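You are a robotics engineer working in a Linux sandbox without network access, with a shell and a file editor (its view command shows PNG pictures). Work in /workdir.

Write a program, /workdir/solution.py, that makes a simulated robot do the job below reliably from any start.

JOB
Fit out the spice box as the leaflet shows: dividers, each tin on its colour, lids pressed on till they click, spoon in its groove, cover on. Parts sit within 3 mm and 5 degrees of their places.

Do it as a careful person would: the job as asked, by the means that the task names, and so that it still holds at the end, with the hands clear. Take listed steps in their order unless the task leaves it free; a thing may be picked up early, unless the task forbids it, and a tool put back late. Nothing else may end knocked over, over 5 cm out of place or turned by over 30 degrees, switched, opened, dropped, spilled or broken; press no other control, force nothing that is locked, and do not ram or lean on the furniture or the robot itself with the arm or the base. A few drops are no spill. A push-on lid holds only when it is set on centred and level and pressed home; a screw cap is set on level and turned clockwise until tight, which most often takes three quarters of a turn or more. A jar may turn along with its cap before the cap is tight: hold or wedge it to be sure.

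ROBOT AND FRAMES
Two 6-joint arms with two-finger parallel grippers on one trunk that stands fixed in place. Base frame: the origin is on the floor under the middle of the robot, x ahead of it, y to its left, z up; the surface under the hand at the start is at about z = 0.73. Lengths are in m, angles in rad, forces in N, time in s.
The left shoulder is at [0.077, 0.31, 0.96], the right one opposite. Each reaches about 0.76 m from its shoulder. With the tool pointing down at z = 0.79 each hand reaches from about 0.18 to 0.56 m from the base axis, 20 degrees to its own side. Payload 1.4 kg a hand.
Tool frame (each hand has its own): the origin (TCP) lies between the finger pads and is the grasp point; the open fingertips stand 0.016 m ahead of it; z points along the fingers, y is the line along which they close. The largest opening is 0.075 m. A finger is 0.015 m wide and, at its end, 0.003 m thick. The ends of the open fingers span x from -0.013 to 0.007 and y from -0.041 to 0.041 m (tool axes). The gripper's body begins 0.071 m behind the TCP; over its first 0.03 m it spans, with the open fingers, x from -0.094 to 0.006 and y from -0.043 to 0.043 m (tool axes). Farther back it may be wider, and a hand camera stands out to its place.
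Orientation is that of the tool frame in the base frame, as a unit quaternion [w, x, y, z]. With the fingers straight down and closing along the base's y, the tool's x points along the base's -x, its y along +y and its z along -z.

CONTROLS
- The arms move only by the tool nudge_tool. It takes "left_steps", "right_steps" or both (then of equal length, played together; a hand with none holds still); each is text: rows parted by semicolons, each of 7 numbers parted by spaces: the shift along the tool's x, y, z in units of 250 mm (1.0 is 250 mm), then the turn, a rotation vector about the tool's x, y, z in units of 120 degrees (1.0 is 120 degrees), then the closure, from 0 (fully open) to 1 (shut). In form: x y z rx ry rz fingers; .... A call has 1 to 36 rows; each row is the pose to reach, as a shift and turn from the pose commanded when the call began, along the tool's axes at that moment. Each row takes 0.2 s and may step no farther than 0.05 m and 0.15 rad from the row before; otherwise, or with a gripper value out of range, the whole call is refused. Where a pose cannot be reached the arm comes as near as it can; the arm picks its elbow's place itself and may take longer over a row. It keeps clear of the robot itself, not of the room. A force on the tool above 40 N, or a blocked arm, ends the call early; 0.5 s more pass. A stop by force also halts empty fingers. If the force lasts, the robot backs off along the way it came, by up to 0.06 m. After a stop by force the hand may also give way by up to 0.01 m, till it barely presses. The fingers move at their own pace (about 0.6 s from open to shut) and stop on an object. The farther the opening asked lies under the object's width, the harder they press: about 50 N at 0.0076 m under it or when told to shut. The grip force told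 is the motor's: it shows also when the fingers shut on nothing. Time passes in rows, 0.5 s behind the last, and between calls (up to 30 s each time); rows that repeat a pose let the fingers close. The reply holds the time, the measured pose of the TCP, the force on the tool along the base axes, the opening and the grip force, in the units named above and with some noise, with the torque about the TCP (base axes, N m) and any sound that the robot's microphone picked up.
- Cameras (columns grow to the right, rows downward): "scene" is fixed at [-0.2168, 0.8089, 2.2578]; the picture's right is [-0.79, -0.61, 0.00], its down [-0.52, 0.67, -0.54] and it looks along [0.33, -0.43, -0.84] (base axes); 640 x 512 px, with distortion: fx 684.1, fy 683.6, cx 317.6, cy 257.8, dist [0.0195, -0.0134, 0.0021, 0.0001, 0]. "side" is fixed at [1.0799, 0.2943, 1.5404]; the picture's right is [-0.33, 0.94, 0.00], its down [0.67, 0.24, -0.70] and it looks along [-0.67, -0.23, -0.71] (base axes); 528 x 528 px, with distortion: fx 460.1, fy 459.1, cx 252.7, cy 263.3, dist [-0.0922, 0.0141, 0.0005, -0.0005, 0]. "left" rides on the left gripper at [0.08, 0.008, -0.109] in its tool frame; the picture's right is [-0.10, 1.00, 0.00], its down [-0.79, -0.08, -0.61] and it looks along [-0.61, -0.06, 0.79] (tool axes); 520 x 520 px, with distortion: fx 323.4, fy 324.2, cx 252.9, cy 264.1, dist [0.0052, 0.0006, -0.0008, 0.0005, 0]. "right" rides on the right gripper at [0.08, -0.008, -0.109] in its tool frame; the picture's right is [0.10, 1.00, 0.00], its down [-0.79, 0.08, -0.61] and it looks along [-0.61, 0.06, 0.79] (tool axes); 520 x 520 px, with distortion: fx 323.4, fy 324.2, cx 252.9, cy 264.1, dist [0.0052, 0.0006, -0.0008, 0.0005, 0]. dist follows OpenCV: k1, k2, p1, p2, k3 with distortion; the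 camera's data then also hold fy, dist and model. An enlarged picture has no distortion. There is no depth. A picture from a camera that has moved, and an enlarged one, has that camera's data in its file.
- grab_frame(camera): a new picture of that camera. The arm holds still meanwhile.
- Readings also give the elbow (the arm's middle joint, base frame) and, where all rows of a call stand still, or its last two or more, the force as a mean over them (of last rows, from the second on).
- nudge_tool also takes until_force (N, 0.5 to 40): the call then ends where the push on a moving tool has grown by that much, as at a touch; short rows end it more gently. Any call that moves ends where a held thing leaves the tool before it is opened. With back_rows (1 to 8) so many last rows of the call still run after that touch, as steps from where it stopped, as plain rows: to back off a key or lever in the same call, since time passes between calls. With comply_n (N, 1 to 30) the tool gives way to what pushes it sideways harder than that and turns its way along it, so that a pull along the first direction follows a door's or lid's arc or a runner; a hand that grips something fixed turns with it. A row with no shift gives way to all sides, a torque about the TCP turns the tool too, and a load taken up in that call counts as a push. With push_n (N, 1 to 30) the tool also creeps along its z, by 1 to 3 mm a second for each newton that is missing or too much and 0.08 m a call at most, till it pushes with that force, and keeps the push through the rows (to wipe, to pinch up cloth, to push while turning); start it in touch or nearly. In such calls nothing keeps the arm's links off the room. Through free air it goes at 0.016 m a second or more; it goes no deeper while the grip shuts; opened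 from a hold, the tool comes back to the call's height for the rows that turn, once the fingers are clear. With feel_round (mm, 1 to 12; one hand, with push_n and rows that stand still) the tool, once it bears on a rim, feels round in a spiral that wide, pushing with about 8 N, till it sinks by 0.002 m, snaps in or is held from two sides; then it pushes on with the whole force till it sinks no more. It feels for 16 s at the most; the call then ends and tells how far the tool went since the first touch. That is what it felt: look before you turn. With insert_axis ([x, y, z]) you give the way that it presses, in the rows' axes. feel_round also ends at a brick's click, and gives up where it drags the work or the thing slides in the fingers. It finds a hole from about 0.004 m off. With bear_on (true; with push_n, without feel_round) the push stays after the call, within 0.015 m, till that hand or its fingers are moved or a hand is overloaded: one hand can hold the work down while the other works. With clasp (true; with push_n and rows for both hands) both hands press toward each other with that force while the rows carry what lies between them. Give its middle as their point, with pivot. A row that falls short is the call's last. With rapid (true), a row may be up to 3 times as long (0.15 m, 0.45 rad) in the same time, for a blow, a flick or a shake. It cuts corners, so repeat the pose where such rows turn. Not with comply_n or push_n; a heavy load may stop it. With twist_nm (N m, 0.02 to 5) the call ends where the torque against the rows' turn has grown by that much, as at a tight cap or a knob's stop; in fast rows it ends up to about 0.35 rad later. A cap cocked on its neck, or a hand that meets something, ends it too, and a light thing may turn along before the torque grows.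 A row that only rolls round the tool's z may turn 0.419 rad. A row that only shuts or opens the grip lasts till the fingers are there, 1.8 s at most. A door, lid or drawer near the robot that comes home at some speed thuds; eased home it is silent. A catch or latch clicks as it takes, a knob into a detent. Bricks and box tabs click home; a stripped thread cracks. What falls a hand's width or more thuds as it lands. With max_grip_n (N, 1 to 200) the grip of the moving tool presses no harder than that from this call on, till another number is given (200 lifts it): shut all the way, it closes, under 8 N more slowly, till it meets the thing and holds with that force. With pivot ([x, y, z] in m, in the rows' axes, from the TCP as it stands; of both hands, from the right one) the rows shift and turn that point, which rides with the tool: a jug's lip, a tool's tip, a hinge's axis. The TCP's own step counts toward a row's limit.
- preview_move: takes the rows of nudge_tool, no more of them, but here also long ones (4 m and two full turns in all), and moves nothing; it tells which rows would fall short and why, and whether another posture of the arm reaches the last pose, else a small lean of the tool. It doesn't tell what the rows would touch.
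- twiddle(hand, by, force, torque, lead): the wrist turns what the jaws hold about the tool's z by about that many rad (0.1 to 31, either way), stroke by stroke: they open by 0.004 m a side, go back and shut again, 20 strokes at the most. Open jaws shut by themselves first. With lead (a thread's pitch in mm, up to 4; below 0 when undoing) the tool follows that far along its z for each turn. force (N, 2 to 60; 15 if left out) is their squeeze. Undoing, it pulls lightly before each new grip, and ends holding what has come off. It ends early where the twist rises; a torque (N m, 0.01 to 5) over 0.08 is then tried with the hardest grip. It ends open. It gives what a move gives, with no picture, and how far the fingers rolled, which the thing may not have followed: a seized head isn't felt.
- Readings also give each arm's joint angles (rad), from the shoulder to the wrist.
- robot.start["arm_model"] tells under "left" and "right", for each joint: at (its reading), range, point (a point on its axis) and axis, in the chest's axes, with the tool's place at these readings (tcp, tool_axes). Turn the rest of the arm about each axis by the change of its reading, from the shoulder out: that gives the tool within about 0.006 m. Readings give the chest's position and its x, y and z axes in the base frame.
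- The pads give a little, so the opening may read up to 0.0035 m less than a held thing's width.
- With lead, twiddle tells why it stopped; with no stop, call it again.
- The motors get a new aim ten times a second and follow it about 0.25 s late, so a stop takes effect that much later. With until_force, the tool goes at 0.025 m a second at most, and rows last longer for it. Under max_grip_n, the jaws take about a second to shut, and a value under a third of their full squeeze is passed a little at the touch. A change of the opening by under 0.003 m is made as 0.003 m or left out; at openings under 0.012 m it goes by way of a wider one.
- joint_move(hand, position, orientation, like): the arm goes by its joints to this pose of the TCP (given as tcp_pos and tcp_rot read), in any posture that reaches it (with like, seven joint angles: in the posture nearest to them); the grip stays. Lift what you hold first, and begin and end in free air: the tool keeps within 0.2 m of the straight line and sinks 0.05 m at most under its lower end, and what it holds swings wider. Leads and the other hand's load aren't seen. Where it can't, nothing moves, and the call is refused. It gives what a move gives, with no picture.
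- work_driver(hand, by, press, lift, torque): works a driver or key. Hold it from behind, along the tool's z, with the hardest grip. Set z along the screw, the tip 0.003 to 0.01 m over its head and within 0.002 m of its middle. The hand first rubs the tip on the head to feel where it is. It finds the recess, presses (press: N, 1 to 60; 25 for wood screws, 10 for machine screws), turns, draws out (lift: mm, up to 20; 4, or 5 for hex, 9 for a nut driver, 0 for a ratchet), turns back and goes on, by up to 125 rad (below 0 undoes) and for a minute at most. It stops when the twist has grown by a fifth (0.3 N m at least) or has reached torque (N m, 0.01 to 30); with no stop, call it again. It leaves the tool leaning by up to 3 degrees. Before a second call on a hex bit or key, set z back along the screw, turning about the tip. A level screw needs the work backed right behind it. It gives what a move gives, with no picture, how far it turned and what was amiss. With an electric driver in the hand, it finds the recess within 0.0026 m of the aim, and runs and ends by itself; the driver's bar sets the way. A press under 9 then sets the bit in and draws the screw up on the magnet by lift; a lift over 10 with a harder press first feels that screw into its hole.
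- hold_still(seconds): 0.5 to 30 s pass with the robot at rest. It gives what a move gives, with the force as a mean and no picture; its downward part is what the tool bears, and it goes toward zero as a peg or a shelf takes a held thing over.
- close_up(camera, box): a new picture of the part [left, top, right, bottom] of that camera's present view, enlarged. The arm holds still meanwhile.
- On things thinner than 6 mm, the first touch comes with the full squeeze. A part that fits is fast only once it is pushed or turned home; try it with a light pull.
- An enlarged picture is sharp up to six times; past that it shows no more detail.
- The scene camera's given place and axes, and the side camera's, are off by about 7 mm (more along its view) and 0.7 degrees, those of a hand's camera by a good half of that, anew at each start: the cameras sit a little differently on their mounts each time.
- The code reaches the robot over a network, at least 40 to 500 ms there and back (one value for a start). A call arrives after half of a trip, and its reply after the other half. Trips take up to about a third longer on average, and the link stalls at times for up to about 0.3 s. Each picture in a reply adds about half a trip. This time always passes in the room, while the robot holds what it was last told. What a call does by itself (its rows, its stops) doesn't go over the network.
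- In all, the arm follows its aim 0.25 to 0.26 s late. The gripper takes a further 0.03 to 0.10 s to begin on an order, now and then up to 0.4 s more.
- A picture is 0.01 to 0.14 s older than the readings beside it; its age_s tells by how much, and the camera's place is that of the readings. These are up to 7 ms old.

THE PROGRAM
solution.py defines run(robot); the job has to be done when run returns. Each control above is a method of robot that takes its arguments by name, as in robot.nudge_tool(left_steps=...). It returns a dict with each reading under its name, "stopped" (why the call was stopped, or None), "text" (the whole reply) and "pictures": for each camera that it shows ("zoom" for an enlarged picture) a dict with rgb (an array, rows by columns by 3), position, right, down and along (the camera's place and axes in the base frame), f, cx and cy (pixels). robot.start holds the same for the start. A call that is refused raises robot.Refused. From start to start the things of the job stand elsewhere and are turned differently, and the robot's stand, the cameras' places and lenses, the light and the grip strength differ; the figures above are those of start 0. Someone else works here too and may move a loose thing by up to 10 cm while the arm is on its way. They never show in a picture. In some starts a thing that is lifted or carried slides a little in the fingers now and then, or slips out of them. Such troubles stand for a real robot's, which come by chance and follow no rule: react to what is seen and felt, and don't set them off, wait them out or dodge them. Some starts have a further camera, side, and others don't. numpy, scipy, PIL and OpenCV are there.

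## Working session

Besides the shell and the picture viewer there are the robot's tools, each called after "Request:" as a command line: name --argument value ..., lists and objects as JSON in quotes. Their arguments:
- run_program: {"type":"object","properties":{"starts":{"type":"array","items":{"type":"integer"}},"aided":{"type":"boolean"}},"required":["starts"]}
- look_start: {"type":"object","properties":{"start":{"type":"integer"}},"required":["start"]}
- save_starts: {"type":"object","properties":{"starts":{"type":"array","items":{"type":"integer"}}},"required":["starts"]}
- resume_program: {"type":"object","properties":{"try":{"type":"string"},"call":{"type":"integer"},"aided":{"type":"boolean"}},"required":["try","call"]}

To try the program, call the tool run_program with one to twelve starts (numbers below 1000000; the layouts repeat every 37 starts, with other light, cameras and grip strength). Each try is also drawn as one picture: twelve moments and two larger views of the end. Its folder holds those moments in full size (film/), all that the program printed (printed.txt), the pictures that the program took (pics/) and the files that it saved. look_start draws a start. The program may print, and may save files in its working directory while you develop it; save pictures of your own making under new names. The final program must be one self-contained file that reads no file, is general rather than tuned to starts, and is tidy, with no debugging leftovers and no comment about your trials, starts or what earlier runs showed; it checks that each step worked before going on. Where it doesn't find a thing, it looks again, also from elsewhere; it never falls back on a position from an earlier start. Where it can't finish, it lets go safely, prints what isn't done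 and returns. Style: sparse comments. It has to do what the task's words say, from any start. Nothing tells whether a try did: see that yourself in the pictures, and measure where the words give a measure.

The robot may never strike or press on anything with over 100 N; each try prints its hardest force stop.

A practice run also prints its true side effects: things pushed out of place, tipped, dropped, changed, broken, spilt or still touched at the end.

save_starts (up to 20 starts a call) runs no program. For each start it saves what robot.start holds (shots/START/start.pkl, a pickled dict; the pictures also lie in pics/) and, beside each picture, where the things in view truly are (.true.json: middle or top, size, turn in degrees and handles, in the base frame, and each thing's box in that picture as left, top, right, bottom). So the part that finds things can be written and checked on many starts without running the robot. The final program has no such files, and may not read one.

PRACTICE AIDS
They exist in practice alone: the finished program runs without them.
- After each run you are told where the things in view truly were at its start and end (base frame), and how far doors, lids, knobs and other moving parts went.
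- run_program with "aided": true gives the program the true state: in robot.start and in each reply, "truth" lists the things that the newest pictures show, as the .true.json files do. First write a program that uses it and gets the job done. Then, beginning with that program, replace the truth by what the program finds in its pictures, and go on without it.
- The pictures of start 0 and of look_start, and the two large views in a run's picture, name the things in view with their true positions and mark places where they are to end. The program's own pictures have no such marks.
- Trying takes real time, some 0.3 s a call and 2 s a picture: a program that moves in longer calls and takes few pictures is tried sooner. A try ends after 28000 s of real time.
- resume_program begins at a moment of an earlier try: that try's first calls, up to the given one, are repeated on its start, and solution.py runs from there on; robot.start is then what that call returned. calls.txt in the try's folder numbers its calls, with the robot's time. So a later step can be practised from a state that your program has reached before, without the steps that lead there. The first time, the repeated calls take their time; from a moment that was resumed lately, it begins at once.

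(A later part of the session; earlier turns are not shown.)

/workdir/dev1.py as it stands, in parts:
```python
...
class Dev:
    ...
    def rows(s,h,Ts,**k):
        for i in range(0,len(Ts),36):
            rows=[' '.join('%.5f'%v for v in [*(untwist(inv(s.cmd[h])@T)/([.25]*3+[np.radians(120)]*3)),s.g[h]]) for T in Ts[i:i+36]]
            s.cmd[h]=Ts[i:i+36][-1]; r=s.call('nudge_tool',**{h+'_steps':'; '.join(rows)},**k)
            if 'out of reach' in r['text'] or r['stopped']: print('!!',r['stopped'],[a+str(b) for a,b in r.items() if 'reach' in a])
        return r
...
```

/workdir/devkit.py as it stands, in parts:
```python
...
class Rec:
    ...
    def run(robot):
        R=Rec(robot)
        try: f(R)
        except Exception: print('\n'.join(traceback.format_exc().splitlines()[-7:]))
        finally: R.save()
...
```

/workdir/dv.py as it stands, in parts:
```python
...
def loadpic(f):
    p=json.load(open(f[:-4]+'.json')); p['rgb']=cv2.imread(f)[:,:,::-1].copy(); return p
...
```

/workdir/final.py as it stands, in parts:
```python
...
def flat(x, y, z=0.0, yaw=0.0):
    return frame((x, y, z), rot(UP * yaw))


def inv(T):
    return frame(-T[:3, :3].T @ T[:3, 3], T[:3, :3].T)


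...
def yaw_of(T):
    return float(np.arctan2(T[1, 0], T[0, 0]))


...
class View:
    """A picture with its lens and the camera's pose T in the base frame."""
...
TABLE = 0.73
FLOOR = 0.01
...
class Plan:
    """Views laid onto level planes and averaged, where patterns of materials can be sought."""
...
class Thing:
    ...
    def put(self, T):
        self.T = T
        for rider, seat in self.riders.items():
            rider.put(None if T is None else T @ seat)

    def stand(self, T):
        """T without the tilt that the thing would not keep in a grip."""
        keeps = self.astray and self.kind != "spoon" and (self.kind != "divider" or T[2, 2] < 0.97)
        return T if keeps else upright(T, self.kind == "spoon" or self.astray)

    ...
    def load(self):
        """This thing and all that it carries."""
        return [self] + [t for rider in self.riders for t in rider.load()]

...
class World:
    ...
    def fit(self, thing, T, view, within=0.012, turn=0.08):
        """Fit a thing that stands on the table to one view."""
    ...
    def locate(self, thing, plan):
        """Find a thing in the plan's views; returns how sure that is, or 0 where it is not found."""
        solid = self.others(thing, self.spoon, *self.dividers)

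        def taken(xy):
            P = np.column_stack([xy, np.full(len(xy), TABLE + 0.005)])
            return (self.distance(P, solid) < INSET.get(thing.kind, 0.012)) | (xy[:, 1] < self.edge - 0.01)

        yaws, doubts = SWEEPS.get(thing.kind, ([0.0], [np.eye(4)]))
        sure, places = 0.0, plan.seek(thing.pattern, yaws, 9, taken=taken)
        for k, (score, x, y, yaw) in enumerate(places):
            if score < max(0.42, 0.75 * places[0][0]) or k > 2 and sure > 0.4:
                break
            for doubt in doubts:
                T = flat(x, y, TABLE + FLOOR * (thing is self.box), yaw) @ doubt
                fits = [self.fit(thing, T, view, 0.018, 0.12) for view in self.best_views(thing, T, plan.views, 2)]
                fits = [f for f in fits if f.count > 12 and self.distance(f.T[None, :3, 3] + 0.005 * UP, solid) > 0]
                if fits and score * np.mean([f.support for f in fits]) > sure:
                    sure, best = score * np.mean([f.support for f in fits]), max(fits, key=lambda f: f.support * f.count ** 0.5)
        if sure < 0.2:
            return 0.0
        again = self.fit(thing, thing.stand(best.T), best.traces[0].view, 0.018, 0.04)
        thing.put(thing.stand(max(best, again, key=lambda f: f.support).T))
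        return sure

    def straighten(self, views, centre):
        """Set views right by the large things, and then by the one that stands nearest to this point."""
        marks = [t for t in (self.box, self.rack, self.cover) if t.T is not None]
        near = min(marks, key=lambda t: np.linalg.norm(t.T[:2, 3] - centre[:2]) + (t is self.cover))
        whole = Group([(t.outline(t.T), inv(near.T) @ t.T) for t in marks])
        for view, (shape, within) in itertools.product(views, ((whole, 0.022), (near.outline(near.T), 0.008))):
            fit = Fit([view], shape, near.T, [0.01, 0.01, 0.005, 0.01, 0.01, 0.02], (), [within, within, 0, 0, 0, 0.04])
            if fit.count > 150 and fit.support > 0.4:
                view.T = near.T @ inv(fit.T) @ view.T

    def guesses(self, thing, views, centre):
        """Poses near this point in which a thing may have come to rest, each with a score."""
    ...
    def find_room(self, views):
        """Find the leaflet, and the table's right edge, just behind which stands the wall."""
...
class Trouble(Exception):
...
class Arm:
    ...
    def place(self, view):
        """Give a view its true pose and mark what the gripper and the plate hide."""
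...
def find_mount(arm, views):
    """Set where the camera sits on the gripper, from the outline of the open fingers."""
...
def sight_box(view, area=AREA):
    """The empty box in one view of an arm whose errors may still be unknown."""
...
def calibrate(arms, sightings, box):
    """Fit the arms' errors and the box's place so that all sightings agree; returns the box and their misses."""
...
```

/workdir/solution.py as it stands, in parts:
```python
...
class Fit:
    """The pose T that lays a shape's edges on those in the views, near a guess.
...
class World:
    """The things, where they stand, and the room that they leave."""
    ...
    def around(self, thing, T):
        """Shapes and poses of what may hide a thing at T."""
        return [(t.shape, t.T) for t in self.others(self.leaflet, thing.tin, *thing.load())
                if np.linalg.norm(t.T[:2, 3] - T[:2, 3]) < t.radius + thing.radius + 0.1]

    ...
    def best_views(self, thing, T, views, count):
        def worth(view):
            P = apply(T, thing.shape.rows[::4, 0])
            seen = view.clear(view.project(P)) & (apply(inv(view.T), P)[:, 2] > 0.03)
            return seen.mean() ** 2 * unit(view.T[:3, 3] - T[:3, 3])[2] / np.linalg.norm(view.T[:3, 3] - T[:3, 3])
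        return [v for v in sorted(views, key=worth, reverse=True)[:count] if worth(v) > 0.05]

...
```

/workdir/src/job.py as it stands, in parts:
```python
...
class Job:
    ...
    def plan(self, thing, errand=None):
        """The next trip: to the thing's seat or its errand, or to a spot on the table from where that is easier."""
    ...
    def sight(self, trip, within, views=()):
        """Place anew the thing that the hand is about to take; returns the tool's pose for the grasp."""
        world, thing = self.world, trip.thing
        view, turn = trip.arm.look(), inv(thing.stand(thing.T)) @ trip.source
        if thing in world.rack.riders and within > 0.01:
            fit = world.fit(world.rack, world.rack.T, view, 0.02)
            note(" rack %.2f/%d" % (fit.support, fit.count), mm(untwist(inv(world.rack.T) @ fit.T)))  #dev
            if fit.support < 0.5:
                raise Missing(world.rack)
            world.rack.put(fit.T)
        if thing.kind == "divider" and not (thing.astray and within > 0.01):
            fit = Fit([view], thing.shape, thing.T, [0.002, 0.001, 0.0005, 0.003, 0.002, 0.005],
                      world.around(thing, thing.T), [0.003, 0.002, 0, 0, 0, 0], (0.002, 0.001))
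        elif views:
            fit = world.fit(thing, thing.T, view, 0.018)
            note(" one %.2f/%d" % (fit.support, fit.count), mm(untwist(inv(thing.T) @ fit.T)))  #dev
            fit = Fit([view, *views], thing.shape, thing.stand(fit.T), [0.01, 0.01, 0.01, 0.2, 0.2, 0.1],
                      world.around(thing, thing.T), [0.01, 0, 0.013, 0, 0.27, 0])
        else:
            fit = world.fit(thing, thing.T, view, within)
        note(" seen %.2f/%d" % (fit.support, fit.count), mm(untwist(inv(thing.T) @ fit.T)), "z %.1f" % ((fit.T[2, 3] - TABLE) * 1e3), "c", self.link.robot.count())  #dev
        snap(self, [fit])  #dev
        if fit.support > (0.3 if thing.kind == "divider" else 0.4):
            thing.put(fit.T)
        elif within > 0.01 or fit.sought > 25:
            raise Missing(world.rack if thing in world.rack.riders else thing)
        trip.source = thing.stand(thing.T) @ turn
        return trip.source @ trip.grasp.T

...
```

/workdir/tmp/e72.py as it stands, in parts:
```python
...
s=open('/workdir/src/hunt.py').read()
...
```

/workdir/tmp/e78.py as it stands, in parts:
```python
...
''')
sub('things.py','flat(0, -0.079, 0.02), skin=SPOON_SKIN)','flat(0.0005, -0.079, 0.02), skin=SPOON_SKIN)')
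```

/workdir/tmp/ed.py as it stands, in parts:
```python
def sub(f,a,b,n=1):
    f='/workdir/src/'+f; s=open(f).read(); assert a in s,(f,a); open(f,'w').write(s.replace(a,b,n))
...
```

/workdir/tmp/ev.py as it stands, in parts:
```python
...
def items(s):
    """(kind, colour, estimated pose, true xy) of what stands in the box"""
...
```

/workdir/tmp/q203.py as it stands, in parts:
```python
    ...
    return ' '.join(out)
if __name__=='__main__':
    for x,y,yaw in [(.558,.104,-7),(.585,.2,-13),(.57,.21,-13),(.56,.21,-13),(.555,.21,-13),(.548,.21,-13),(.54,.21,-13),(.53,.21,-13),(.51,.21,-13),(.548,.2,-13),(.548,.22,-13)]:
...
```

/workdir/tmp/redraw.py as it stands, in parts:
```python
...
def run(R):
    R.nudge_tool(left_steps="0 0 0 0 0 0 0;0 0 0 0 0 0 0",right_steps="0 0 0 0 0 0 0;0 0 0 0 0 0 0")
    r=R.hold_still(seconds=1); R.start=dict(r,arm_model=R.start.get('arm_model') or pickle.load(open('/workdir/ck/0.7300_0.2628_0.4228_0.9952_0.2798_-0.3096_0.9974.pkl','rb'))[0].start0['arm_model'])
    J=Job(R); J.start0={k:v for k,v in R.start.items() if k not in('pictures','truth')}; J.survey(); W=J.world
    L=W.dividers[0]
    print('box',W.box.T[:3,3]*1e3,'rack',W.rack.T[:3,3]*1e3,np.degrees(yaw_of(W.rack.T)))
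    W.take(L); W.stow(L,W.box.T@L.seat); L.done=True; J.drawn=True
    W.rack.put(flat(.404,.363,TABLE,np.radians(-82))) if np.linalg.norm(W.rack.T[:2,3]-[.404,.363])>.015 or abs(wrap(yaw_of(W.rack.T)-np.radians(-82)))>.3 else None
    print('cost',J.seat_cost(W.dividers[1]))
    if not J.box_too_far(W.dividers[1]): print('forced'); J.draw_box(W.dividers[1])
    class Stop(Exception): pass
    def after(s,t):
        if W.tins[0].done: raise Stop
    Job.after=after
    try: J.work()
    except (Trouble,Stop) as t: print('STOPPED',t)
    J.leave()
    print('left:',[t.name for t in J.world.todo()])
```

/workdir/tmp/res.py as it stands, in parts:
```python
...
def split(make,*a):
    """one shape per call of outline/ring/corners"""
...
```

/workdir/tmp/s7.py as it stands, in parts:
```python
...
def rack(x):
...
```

View /workdir/runs/080_start211/film.png

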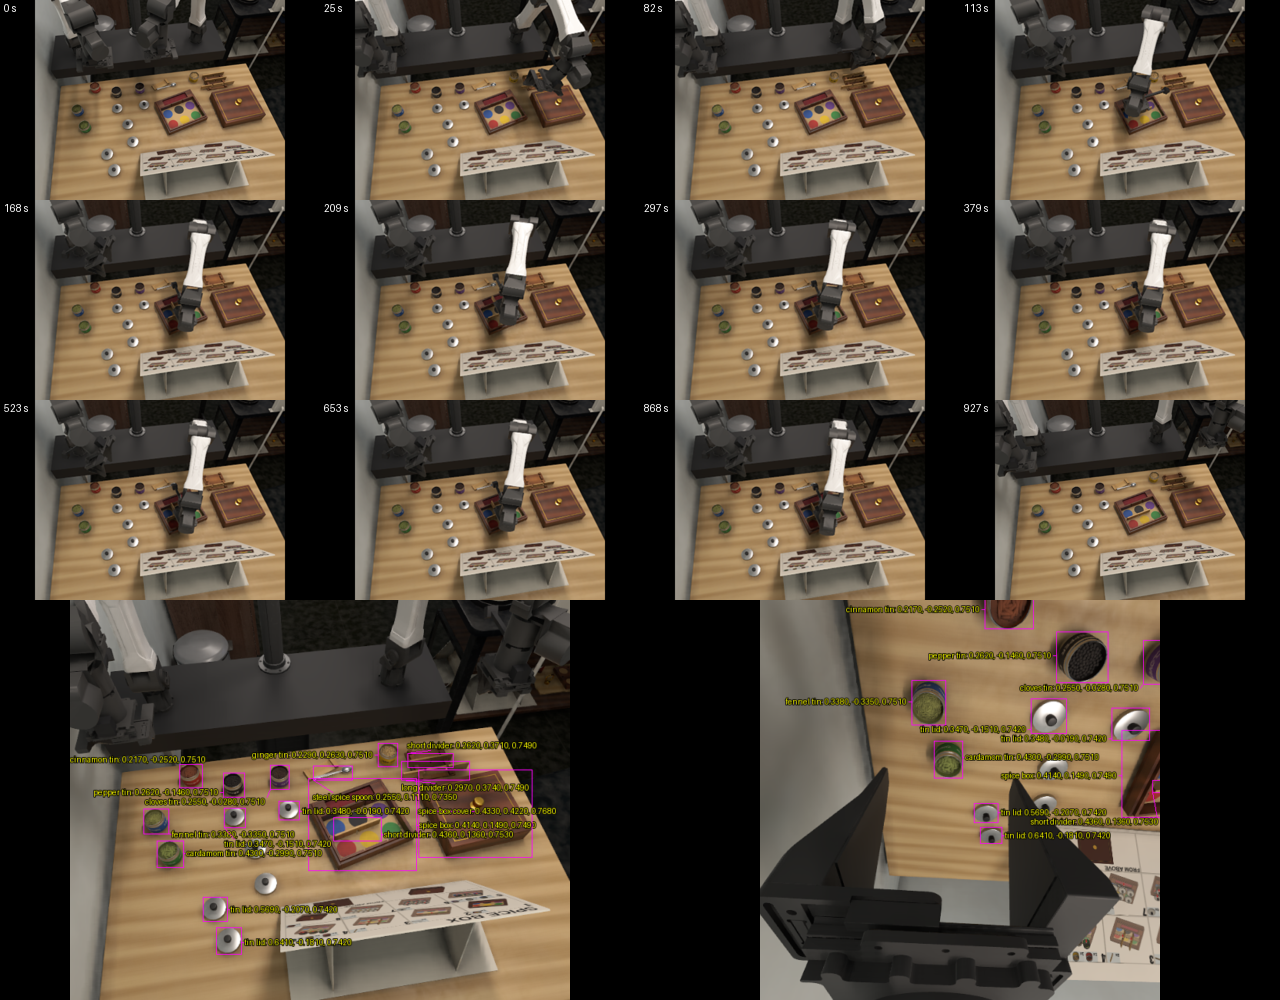

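```bash
cd /workdir && sed -n '/^class View/,$p' src/core.py; sed -n '/^class Link/,/def pose/p' src/arm.py; grep -n "def look" -A26 src/arm.py; sed -n 1,40p off.py; cat runs/080_start211/pics/006_left.json; head -50 runs/080_start211/calls.txt | tr '\n' ';'; ./py tmp/tile.py tmp/t211.png 3 520 runs/080_start211/pics/{001,006,008,010,054,057}_left.png
```

```text
class View:
    """A picture with its lens and the camera's pose T in the base frame."""

    def __init__(self, pic):
        self.rgb = np.asarray(pic["rgb"])
        self.img = self.rgb.astype(np.float32)
        self.h, self.w = self.rgb.shape[:2]
        self.f = np.array([pic["f"], pic.get("fy", pic["f"])], float)
        self.c = np.array([pic["cx"], pic["cy"]], float)
        self.dist = np.array(pic.get("dist", np.zeros(5)), float)
        axes = np.column_stack([pic["right"], pic["down"], pic["along"]])
        self.told = frame(pic["position"], orthonormal(axes))
        self.T = self.told
        self.blocked = np.zeros((self.h, self.w), np.uint8)
        self.tones = None

    def pixels(self, Pc):
        """Pixels of points given in the camera's frame."""
        xy = Pc[..., :2] / np.maximum(Pc[..., 2:], 1e-4)
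        if self.dist.any():
            k1, k2, p1, p2, k3 = self.dist
            x, y = xy[..., 0], xy[..., 1]
            r2 = np.minimum(x * x + y * y, 2.0)
            s = 1 + r2 * (k1 + r2 * (k2 + r2 * k3))
            xy = np.stack([x * s + 2 * p1 * x * y + p2 * (r2 + 2 * x * x),
                           y * s + p1 * (r2 + 2 * y * y) + 2 * p2 * x * y], -1)
        return xy * self.f + self.c

    def project(self, P):
        return self.pixels(apply(inv(self.T), P))

    def bearings(self, uv):
        uv = np.asarray(uv, float)
        xy = (uv - self.c) / self.f
        for _ in range(6 if self.dist.any() else 0):
            xy = xy + (uv - self.pixels(np.concatenate([xy, np.ones_like(xy[..., :1])], -1))) / self.f
        return np.concatenate([xy, np.ones_like(xy[..., :1])], -1)

    def on_plane(self, uv, z):
        d = self.bearings(uv) @ self.T[:3, :3].T
        return self.T[:3, 3] + d * (z - self.T[2, 3]) / np.minimum(d[..., 2:], -1e-3)

    def clear(self, uv):
        """Which pixels lie in the picture and not behind the gripper."""
        u, v = np.clip(uv[..., 0], 0, self.w - 1).astype(int), np.clip(uv[..., 1], 0, self.h - 1).astype(int)
        return (u > 1) & (u < self.w - 3) & (v > 1) & (v < self.h - 3) & (self.blocked[v, u] == 0)

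    def block(self, P, margin):
        """Mark the hull of these points as hidden."""
        P = apply(inv(self.T), P)
        P = P[P[:, 2] > 0.03 * np.hypot(P[:, 0], P[:, 1])]
        if len(P):
            hull = cv2.convexHull((P[:, :2] / P[:, 2:] * self.f + self.c).astype(np.int32))
            cv2.fillConvexPoly(self.blocked, hull, 1)
            cv2.polylines(self.blocked, [hull], True, 1, int(self.f[0] * margin))

    def sample(self, uv, img=None):
        img = self.img if img is None else img
        uv = np.asarray(uv, np.float32)
        n = uv.size // 2
        grid = np.zeros((max(1, -(-n // 1024)) * 1024, 2), np.float32)
        grid[:n] = uv.reshape(-1, 2)
        out = cv2.remap(img, grid.reshape(-1, 1024, 2), None, cv2.INTER_LINEAR, borderMode=cv2.BORDER_REPLICATE)
        return out.reshape((-1,) + img.shape[2:])[:n].reshape(uv.shape[:-1] + img.shape[2:])
class Link:
    """The robot, with its latest readings."""

    def __init__(self, robot):
        self.robot, self.last, self.sounds, self.unsure = robot, robot.start, "", set()

    def call(self, control, **arguments):
        try:
            reply = getattr(self.robot, control)(**arguments)
        except self.robot.Refused as refusal:
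            raise Trouble(f"{control} was refused: {refusal}")
        if "left_tcp_pos" in reply:
            self.last = reply
        self.sounds += str(reply.get("heard") or "")
        return reply


class Arm:
    """One arm. Poses are true poses of the TCP unless they are called told."""

    def __init__(self, link, name):
        self.link, self.name = link, name
        self.chain = Chain(link.last, name)
        self.mount = MOUNT[name]
        self.errors = ERROR_MEAN.copy()
        self.aim = self.told()
        self.lens, self.skew, self.holding = None, np.eye(4), 0
        self.closure = float(np.clip(1 - self.reading("opening") / OPEN, 0, 1))

    def reading(self, what):
        return self.link.last[f"{self.name}_{what}"]

    def told(self):
        return frame(self.reading("tcp_pos"), from_quat(self.reading("tcp_rot")))

    def sensitivity(self, told):
        """The tool's shift and turn, in base axes, for each of the arm's errors."""
        q = self.chain.joints(told)
        P, A, T = self.chain.axes(q)
        centres = np.array([P[0], (P[1] + P[2]) / 2, (P[2] + P[3]) / 2, (P[3] + P[4]) / 2, P[5],
                            apply(T, [-0.03, 0, -0.11])])
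        torque = [A[i] @ np.cross(MASSES[i:] @ (centres[i:] - P[i]), -9.81 * UP) for i in range(1, 5)]
        J = np.vstack([np.cross(A, T[:3, 3] - P).T, A.T])
        tilt = np.vstack([np.cross(np.eye(3)[:2], T[:3, 3] - P[0]).T, np.eye(3)[:, :2]])
        return q, np.hstack([J, J[:, 1:5] * torque, np.eye(6)[:, :3], tilt]), np.array(torque)

    def mounting(self):
        foot = frame(self.chain.point[0])
        return foot @ twist(np.r_[self.errors[10:], 0]) @ inv(foot)

    def true(self, told):
        q, _, torque = self.sensitivity(told)
        bent = q + self.errors[:6] + np.r_[0, self.errors[6:10] * torque, 0]
        return self.skew @ self.mounting() @ self.chain.fk(bent) @ inv(self.chain.fk(q)) @ told

    def order(self, T):
        told = T
        for _ in range(3):
            told = told @ inv(self.true(told)) @ T
        return told

    def pose(self):
263:    def look(self, box=None):
264-        if box is None:
265-            view = self.lens = View(self.link.call("grab_frame", camera=self.name)["pictures"][self.name])
266-        else:
267-            view = View(self.link.call("close_up", camera=self.name, box=box)["pictures"]["zoom"])
268-        view.arm, view.opening = self, self.reading("opening")
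269-        self.place(view)
270-        return view
271-
272-    def zoom(self, P):
273-        """An enlarged picture of the points P."""
274-        uv = self.lens.pixels(apply(inv(self.pose() @ self.mount), P))
275-        half = np.clip(np.ptp(uv, axis=0).max() / 2 + 4, 44, 250)
276-        centre = np.clip((uv.min(0) + uv.max(0)) / 2, half, self.lens.w - half)
277-        return self.look([int(v) for v in (*(centre - half), *(centre + half))])
278-
279-    def place(self, view):
280-        """Give a view its true pose and mark what the gripper and the plate hide."""
281-        view.tool = self.true(view.told @ inv(MOUNT[self.name]))
282-        view.T = view.tool @ self.mount
283-        view.blocked[:] = 0
284-        for part in gripper_parts(view.opening):
285-            view.block(apply(view.tool, part), 0.02)
286-        view.block(apply(self.skew @ self.mounting(), PLATE_POINTS), 0.02)
"""offline access to recorded runs"""
import sys; sys.path.insert(0,'/workdir')
from dv import *
from arm import *
from find import *
class Stub:
    Refused=Exception
def load(run):
    log=pickle.load(open(run+'/log.pkl','rb')); r=Stub(); r.start=log[0][2]; L=Link(r); A={h:Arm(L,h) for h in('left','right')}
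    fs=sorted(glob.glob(run+'/pics/*.png')); V=[]; last=r.start
    def mk(f,h,n):
        v=View(loadpic(f)); v.arm=A[h]; v.opening=last[h+'_opening']; v.name=f.split('/')[-1][:-4]; v.n=n; v.last=last; A[h].place(v); V.append(v)
    for h in A: mk(run+f'/pics/000_{h}.png',h,0)
    fs=[f for f in fs if '/000_' not in f]; T={}
    for n,(name,k,rep,t) in enumerate(log):
        if 'left_tcp_pos' in rep: last=rep
        if name in('grab_frame','close_up'):
            f=fs.pop(0)
            if k['camera'] in A: mk(f,k['camera'],n)
        for t in rep.get('truth',[]):
            if not any(np.linalg.norm(np.subtract(o['centre'],t['centre']))<.005 for o in T.get(t['name'],[])): T.setdefault(t['name'],[]).append(t)
    return A,V,T,log
def boxT(T):
    b=T['spice box'][0]; return flat(*b['centre'][:2],.74,np.radians(b['yaw']))@flat(0,.01825)
RUNS=sorted(glob.glob('/workdir/runs/01[12]_start*'))
from calib import *
def calib_run(run,verbose=False):
    A,V,T,log=load(run); S=[]; fits=[]
    for h,a in A.items():
        vs=[v for v in V if v.arm is a]
        sup=find_mount(a,[v for v in vs if v.opening>.07][:7])
        for v in vs: a.place(v)
        for v in vs[:12]:
            f=sight_box(v,(.25,.7,-.1,.35))
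            if f: S.append((v,inv(v.T)@f.T,f.info)); fits.append(f)
            if verbose: print(v.name,f and (round(f.support,2),f.count))
    B=fits[0].T; B,m=calibrate(list(A.values()),S,flat(*B[:2,3],.74,yaw_of(B)))
    for v in V: v.arm.place(v)
    return A,V,T,log,B,m,S
def loadcal(run):
{"position": [0.2755, 0.3948, 1.0652], "right": [-0.0108, 0.9994, 0.0306], "down": [0.6605, -0.0158, 0.7506], "along": [0.7507, 0.0283, -0.66], "f": 323.4, "cx": 252.9, "cy": 264.1, "fy": 324.2, "dist": [0.0052, 0.0006, -0.0008, 0.0005, 0], "model": "radial", "age_s": 0.038}1 0.1 s grab_frame;2 0.3 s grab_frame;3 2.3 s nudge_tool;4 5.5 s nudge_tool;5 5.6 s grab_frame;6 7.5 s nudge_tool;7 7.5 s grab_frame;8 10.1 s nudge_tool;9 10.1 s grab_frame;10 12.3 s nudge_tool;11 12.3 s grab_frame;12 14.8 s nudge_tool;13 14.9 s grab_frame;14 18.1 s nudge_tool;15 18.1 s grab_frame;16 20.9 s nudge_tool;17 20.9 s grab_frame;18 25.3 s nudge_tool;19 25.3 s grab_frame;20 27.7 s nudge_tool;21 27.7 s grab_frame;22 31.3 s nudge_tool;23 33.3 s nudge_tool;24 33.4 s grab_frame;25 35.7 s nudge_tool;26 35.7 s grab_frame;27 38.0 s nudge_tool;28 38.1 s grab_frame;29 40.4 s nudge_tool;30 40.5 s grab_frame;31 42.8 s nudge_tool;32 42.9 s grab_frame;33 46.6 s nudge_tool;34 46.6 s grab_frame;35 49.0 s nudge_tool;36 49.0 s grab_frame;37 53.0 s nudge_tool;38 53.0 s grab_frame;39 56.4 s nudge_tool;40 56.5 s grab_frame;41 60.5 s nudge_tool;42 81.7 s nudge_tool;43 82.5 s joint_move;44 82.5 s grab_frame;45 87.2 s nudge_tool;46 87.3 s grab_frame;47 88.3 s nudge_tool;48 89.5 s nudge_tool;49 91.0 s nudge_tool;50 98.1 s nudge_tool;
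```

View /workdir/tmp/t211.png

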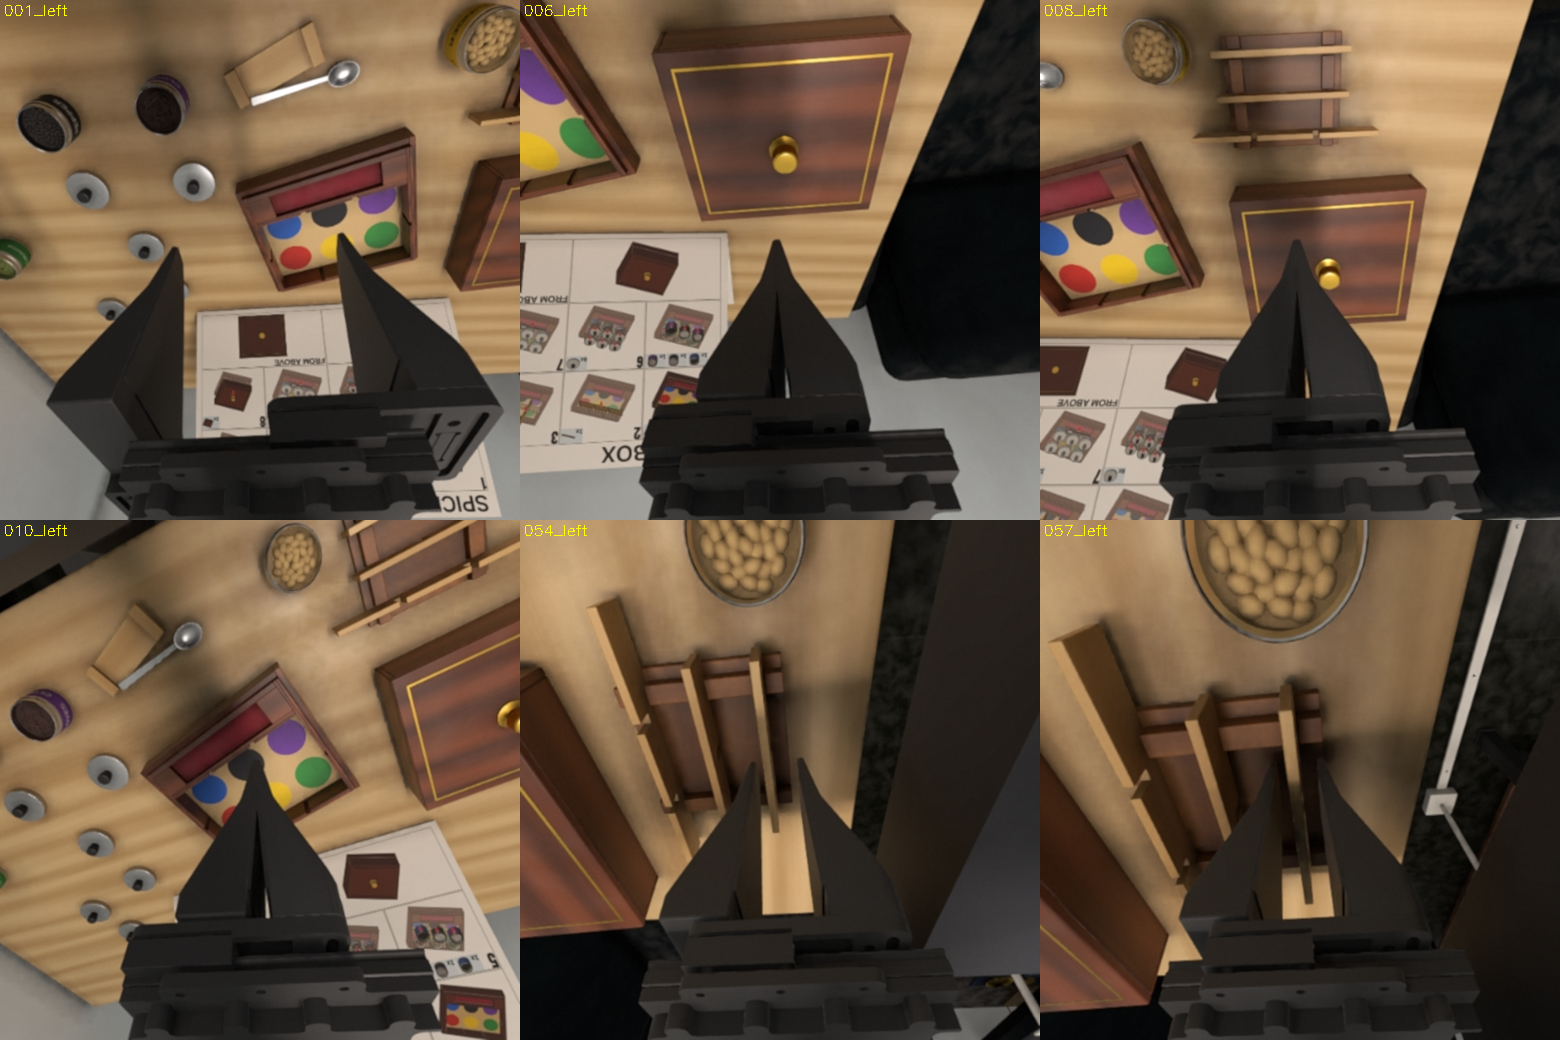

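```bash
cd /workdir && cat > tmp/rk.py <<'EOF'
"""replay the recorded surveys up to the rack; cache the views' poses"""
import sys; sys.path.insert(0,'/workdir')
from dv import loadpic
from devkit import *
import job; from job import *
import glob,pickle,os
S0=pickle.load(open('/workdir/ck/0.7300_0.2628_0.4228_0.9952_0.2798_-0.3096_0.9974.pkl','rb'))[0].start0
def replay(run):
    class S: start=S0; Refused=Exception
    J=Job(S()); W=J.world; A={a.name:a for a in J.arms}
    fs=[f for f in sorted(glob.glob(run+'/pics/0*.png')) if '/000_' not in f and 'zoom' not in f]
    views,sightings=[],[]
    def look(f,opening,survey=True):
        v=View(loadpic(f)); v.arm=A['left' if 'left' in f else 'right']; v.opening=opening; v.arm.place(v); v.file=f
        if survey:
            views.append(v); fit=sight_box(v)
            if fit: sightings.append((v,inv(v.T)@fit.T,fit.info))
        return v
    def adjust():
        view,seen,_=max(sightings,key=lambda s:s[2][2,2]); T=view.T@seen
        W.box.put(calibrate(J.arms,sightings,flat(*T[:2,3],TABLE+FLOOR,yaw_of(T)))[0])
        for v in views: v.arm.place(v)
    for f in fs[:2]: v=look(f,.075); find_mount(v.arm,[v])
    for k in (2,11):
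        for f in fs[k:k+5]: look(f,0.)
        adjust(); vs=[look(f,.075) for f in fs[k+5:k+9]]; find_mount(vs[0].arm,vs)
    adjust(); W.find_room(views); plan=Plan(views)
    for t in (W.cover,W.rack): W.locate(t,plan)
    close=look(fs[20],.019,False)
    pickle.dump(([(v.file,v.T,np.packbits(v.blocked)) for v in views+[close]],[t.T for t in W.things],W.edge),open('/workdir/tmp/rk_%s.pkl'%run[-3:],'wb'))
    print(run[-3:],'%.2f'%W.rack.sure,np.round(W.rack.T[:2,3]*1e3),round(np.degrees(yaw_of(W.rack.T))),flush=True)
for n in sys.argv[1:]:
    try: replay(glob.glob('/workdir/runs/0[78]?_start'+n)[0] if n!='203' else '/workdir/runs/076_start203')
    except Exception as e: print(n,'err',repr(e))
EOF
export OMP_NUM_THREADS=1 OPENBLAS_NUM_THREADS=1; time (./py tmp/rk.py 211 212 213 214 215 216 217 218 219 220 189 191 192 193 194 & ./py tmp/rk.py 201 202 203 204 205 206 207 208 209 210 195 197 198 199 200; wait)
```

```text
201 0.43 [251. 395.] -85
211 0.30 [265. 372.] 93
202 0.63 [362. 405.] -77
212 0.58 [335. 388.] -78
203 0.56 [410. 366.] -82
213 0.21 [ 137. -292.] 55
204 0.54 [237. 341.] -101
214 0.52 [283. 401.] -94
205 0.54 [362. 379.] -93
215 0.57 [355. 372.] -82
206 0.52 [266. 358.] -70
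216 0.44 [246. 382.] -80
207 0.50 [278. 362.] -86
217 0.59 [336. 403.] -92
208 0.51 [398. 359.] -87
218 0.57 [291. 379.] -91
209 0.51 [280. 324.] -88
219 0.54 [365. 332.] -77
210 0.47 [249. 350.] -105
220 0.64 [294. 370.] -83
195 0.59 [349. 395.] -96
189 0.59 [416. 397.] -97
197 0.52 [276. 424.] -99
191 0.60 [296. 312.] -97
198 0.56 [342. 409.] -78
192 0.54 [291. 343.] -92
199 0.62 [369. 424.] -111
193 0.54 [421. 370.] -90
200 0.47 [321. 375.] -90
194 0.59 [360. 411.] -98
real	3m21.557s
user	6m22.094s
sys	0m1.807s
```

```bash
cd /workdir && cmp solution.py tmp/final_v7.py && echo "solution is v7" && cat > tmp/rk2.py <<'EOF'
import sys; sys.path.insert(0,'/workdir')
from dv import loadpic
from devkit import *
import job; from job import *
import glob,pickle,os
def load(n):
    vs,Ts,edge=pickle.load(open(f'/workdir/tmp/rk_{n}.pkl','rb')); W=World(); W.edge=edge; V=[]
    for f,T,b in vs:
        v=View(loadpic(f)); v.T=T; v.blocked=np.unpackbits(b)[:520*520].reshape(520,520); V.append(v)
    for t,T in zip(W.things,Ts):
        if T is not None: t.put(T)
    return W,V[:-1],V[-1]
if __name__=='__main__':
  for n in sys.argv[1:]:
    W,V,C=load(n); R=W.rack; T0=R.T
    if n=='213': T0=flat(.243,.418,TABLE,np.radians(-103))
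    if np.sin(yaw_of(T0))>0: T0=T0@flat(0,0,0,np.pi)
    R.put(T0); L=W.dividers[0]
    ends=copy.copy(L.shape); ends.rows=ends.rows[np.abs(ends.rows[:,0,0])>.064]
    out=[]
    for v in W.best_views(R,T0,V,3)+[C]:
        fs=[W.fit(R,T0@flat(0,0,0,a),v,.02) for a in (0,np.pi)]
        es=[]
        for f in fs:
            P=f.T@R.riders[L]
            sc=[(R.shape,f.T)]+[(d.shape,f.T@s) for d,s in R.riders.items() if d is not L]+W.around(R,f.T)
            es.append(Fit([v],ends,P,[.001,.0007,.0003,.002,.002,.004],sc,reach=(.002,.001)))
        out.append('%.2f/%.2f e%3d/%3d:%3d/%3d'%(fs[0].support,fs[1].support,es[0].count,es[0].sought,es[1].count,es[1].sought))
    print(n,' | '.join(out),flush=True)
EOF
export OMP_NUM_THREADS=1 OPENBLAS_NUM_THREADS=1; time (./py tmp/rk2.py 211 212 213 214 215 216 217 218 219 220 189 191 192 193 194 & ./py tmp/rk2.py 201 202 203 204 205 206 207 208 209 210 195 197 198 199 200; wait)
```

```text
solution is v7
201 0.83/0.68 e 74/ 92: 10/ 78 | 0.84/0.72 e117/135: 53/106 | 0.84/0.73 e100/115:  1/ 46 | 0.82/0.63 e 67/ 92:  4/ 82
211 0.82/0.66 e116/134: 17/ 92 | 0.82/0.69 e 60/ 60: 20/ 86 | 0.77/0.65 e107/135: 36/106 | 0.79/0.63 e 74/ 83: 20/ 92
202 0.90/0.67 e 70/ 73:  9/134 | 0.87/0.65 e127/134:  5/119 | 0.85/0.68 e 63/ 69:  1/ 73 | 0.74/0.55 e 84/106:  6/133
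212 0.85/0.73 e 57/ 60: 17/ 84 | 0.89/0.72 e113/134: 14/102 | 0.88/0.73 e 70/ 73: 22/ 69 | 0.84/0.67 e 71/ 92: 14/ 78
203 0.86/0.64 e104/134:  2/134 | 0.90/0.72 e 78/ 89:  9/101 | 0.86/0.63 e119/134: 11/134 | 0.00/0.00 e  0/  0:  0/  0
213 0.83/0.69 e 84/ 92:  0/ 46 | 0.87/0.84 e 94/115:  5/ 12 | 0.84/0.78 e 89/106:  0/  0 | 0.82/0.65 e 64/ 67: 14/ 67
204 0.87/0.70 e123/134:  8/ 92 | 0.87/0.69 e 83/ 92:  0/ 92 | 0.81/0.71 e110/133: 20/ 69 | 0.79/0.64 e 65/ 92:  8/ 67
214 0.85/0.67 e114/134:  3/ 92 | 0.88/0.75 e 68/ 69:  4/ 60 | 0.86/0.75 e 89/106: 44/106 | 0.86/0.69 e 63/ 92:  2/104
205 0.89/0.67 e123/134: 11/134 | 0.89/0.80 e122/134:  0/  0 | 0.74/0.58 e103/135: 26/135 | 0.79/0.60 e 74/ 92:  3/ 72
215 0.90/0.70 e115/134: 28/134 | 0.89/0.74 e 54/ 55: 10/ 59 | 0.88/0.73 e120/134:  0/ 58 | 0.84/0.64 e 64/ 92: 13/105
216 0.86/0.76 e 73/ 92: 17/ 46 | 0.83/0.70 e123/135: 39/106 | 0.83/0.63 e 63/ 69: 22/ 69 | 0.84/0.66 e 74/ 92:  8/ 96
206 0.83/0.67 e 86/ 99:  8/ 92 | 0.85/0.69 e111/122: 20/ 92 | 0.88/0.75 e 55/ 55:  3/ 46 | 0.78/0.63 e 74/ 92:  4/ 61
207 0.85/0.66 e121/134:  2/ 92 | 0.89/0.71 e117/136:  0/ 95 | 0.90/0.73 e112/124:  1/ 46 | 0.79/0.65 e 65/ 92:  3/ 89
217 0.86/0.66 e120/134:  8/134 | 0.86/0.64 e123/134: 14/134 | 0.90/0.83 e119/134:  0/  0 | 0.87/0.61 e 98/106:  4/131
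208 0.85/0.65 e113/134: 14/134 | 0.86/0.70 e 61/ 69: 21/134 | 0.86/0.71 e 72/ 84: 23/105 | 0.00/0.00 e  0/  0:  0/  0
218 0.85/0.70 e114/134: 35/134 | 0.86/0.69 e129/134: 10/ 92 | 0.87/0.72 e 86/105: 12/106 | 0.78/0.61 e 76/ 92: 14/ 94
209 0.84/0.66 e115/134:  0/ 92 | 0.88/0.72 e112/122:  1/ 46 | 0.82/0.73 e 97/136: 48/106 | 0.78/0.61 e 82/106:  5/ 98
219 0.90/0.71 e127/134: 34/134 | 0.90/0.69 e113/118: 11/134 | 0.89/0.71 e128/134:  2/ 66 | 0.83/0.65 e 76/ 86:  0/ 62
210 0.79/0.68 e121/134:  6/ 55 | 0.85/0.68 e100/115: 21/136 | 0.85/0.78 e 92/ 92:  0/  0 | 0.86/0.66 e 80/ 92:  5/ 84
220 0.84/0.67 e108/134:  7/ 92 | 0.90/0.74 e105/109:  2/ 65 | 0.83/0.67 e110/135: 29/135 | 0.79/0.60 e 91/106:  1/114
195 0.84/0.66 e110/134: 14/134 | 0.88/0.67 e120/122: 27/122 | 0.91/0.82 e123/134:  0/  0 | 0.76/0.58 e 69/ 92:  5/ 89
189 0.88/0.68 e122/134: 11/134 | 0.85/0.66 e116/134: 29/134 | 0.78/0.63 e106/134: 18/134 | 0.78/0.62 e 88/106: 16/126
197 0.86/0.65 e117/134: 17/134 | 0.83/0.68 e114/134: 10/ 92 | 0.85/0.65 e117/118: 14/106 | 0.75/0.59 e 58/ 92:  2/ 99
191 0.89/0.68 e125/134: 29/134 | 0.87/0.70 e125/134: 10/ 92 | 0.86/0.70 e113/122: 12/ 92 | 0.79/0.60 e 53/ 92:  4/ 81
198 0.86/0.71 e 65/ 69:  7/ 74 | 0.87/0.67 e122/134: 10/134 | 0.90/0.77 e126/134:  5/ 40 | 0.80/0.62 e 65/ 94:  7/ 99
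192 0.84/0.70 e116/134:  6/ 92 | 0.87/0.73 e112/122:  6/ 69 | 0.82/0.71 e114/134: 50/106 | 0.84/0.69 e 77/ 92: 12/ 61
199 0.91/0.73 e 87/ 92: 19/102 | 0.90/0.73 e118/134:  2/ 46 | 0.87/0.67 e121/134:  6/122 | 0.83/0.66 e 75/ 92:  3/ 78
193 0.89/0.66 e124/134:  4/134 | 0.89/0.70 e 62/ 67: 15/125 | 0.87/0.73 e 73/ 82: 15/ 85 | 0.00/0.00 e  0/  0:  0/  0
200 0.87/0.72 e121/134: 13/ 92 | 0.88/0.75 e 67/ 70:  6/ 60 | 0.89/0.74 e125/136: 48/136 | 0.80/0.63 e 58/ 92: 10/ 83
194 0.90/0.68 e 85/ 93: 18/134 | 0.89/0.66 e125/134:  7/134 | 0.88/0.67 e128/134: 11/134 | 0.79/0.65 e 73/ 92:  9/ 80
real	0m13.261s
user	0m24.513s
sys	0m0.652s
```

```bash
cd /workdir && cat > tmp/e81.py <<'EOF'
import sys; sys.path.insert(0,'/workdir/tmp')
from ed import *
sub('things.py','''        thing.put(thing.stand(max(best, again, key=lambda f: f.support).T))
        return sure
''','''        thing.put(thing.stand(max(best, again, key=lambda f: f.support).T))
        if thing is self.rack:
            self.turn_rack(self.best_views(thing, thing.T, plan.views, 3))
        return sure

    def turn_rack(self, views):
        """Take the rack as turned round where these views show its dividers so; returns whether they do."""
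        poses = self.rack.T, self.rack.T @ flat(0, 0, 0, np.pi)
        now, turned = (sum(self.fit(self.rack, T, view, 0.02).support for view in views) for T in poses)
        wrong = turned > max(now + 0.08, 0.5)
        if wrong:
            self.rack.put(poses[1])
        return wrong
''')
sub('job.py','''        if thing in world.rack.riders and within > 0.01:
''','''        if thing in world.rack.riders and within > 0.01:
            if thing is world.dividers[0] and world.turn_rack([view]):
                raise Trouble("the rack stands the other way round")
''')
EOF
./py tmp/e81.py && cat > tmp/rk3.py <<'EOF'
exec(open('/workdir/tmp/rk2.py').read().split("if __name__")[0])
o=[]
for n in sys.argv[1:]:
    W,V,C=load(n); R=W.rack; T0=R.T
    if n=='213': T0=flat(.243,.418,TABLE,np.radians(-103))
    if np.sin(yaw_of(T0))>0: T0=T0@flat(0,0,0,np.pi)
    r=''
    for vs in (W.best_views(R,T0,V,3),[C]):
        for a in (0,np.pi):
            R.put(T0@flat(0,0,0,a)); r+='T' if W.turn_rack(vs) else '-'
    o.append(n+':'+r)
print(' '.join(o))
EOF
export OMP_NUM_THREADS=1 OPENBLAS_NUM_THREADS=1; (./py tmp/rk3.py 211 212 213 214 215 216 217 218 219 220 189 191 192 193 194 & ./py tmp/rk3.py 201 202 203 204 205 206 207 208 209 210 195 197 198 199 200; wait); ./py tmp/rk.py 211; ./py build.py && cp final.py solution.py && cp final.py tmp/final_v8.py && ./py -m py_compile solution.py && diff tmp/final_v7.py solution.py
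```

```text
211:-T-T 212:-T-T 213:-T-T 214:-T-T 215:-T-T 216:-T-T 217:-T-T 218:-T-T 219:-T-T 220:-T-T 189:-T-T 191:-T-T 192:-T-T 193:-T-- 194:-T-T
201:-T-T 202:-T-T 203:-T-- 204:-T-T 205:-T-T 206:-T-T 207:-T-T 208:-T-- 209:-T-T 210:-T-T 195:-T-T 197:-T-T 198:-T-T 199:-T-T 200:-T-T
211 0.30 [265. 372.] -87
2789 lines; longest 129
1204a1205,1206
>         if thing is self.rack:
>             self.turn_rack(self.best_views(thing, thing.T, plan.views, 3))
1206a1209,1217
>     def turn_rack(self, views):
>         """Take the rack as turned round where these views show its dividers so; returns whether they do."""
>         poses = self.rack.T, self.rack.T @ flat(0, 0, 0, np.pi)
>         now, turned = (sum(self.fit(self.rack, T, view, 0.02).support for view in views) for T in poses)
>         wrong = turned > max(now + 0.08, 0.5)
>         if wrong:
>             self.rack.put(poses[1])
>         return wrong
> 
2185a2197,2198
>             if thing is world.dividers[0] and world.turn_rack([view]):
>                 raise Trouble("the rack stands the other way round")
```

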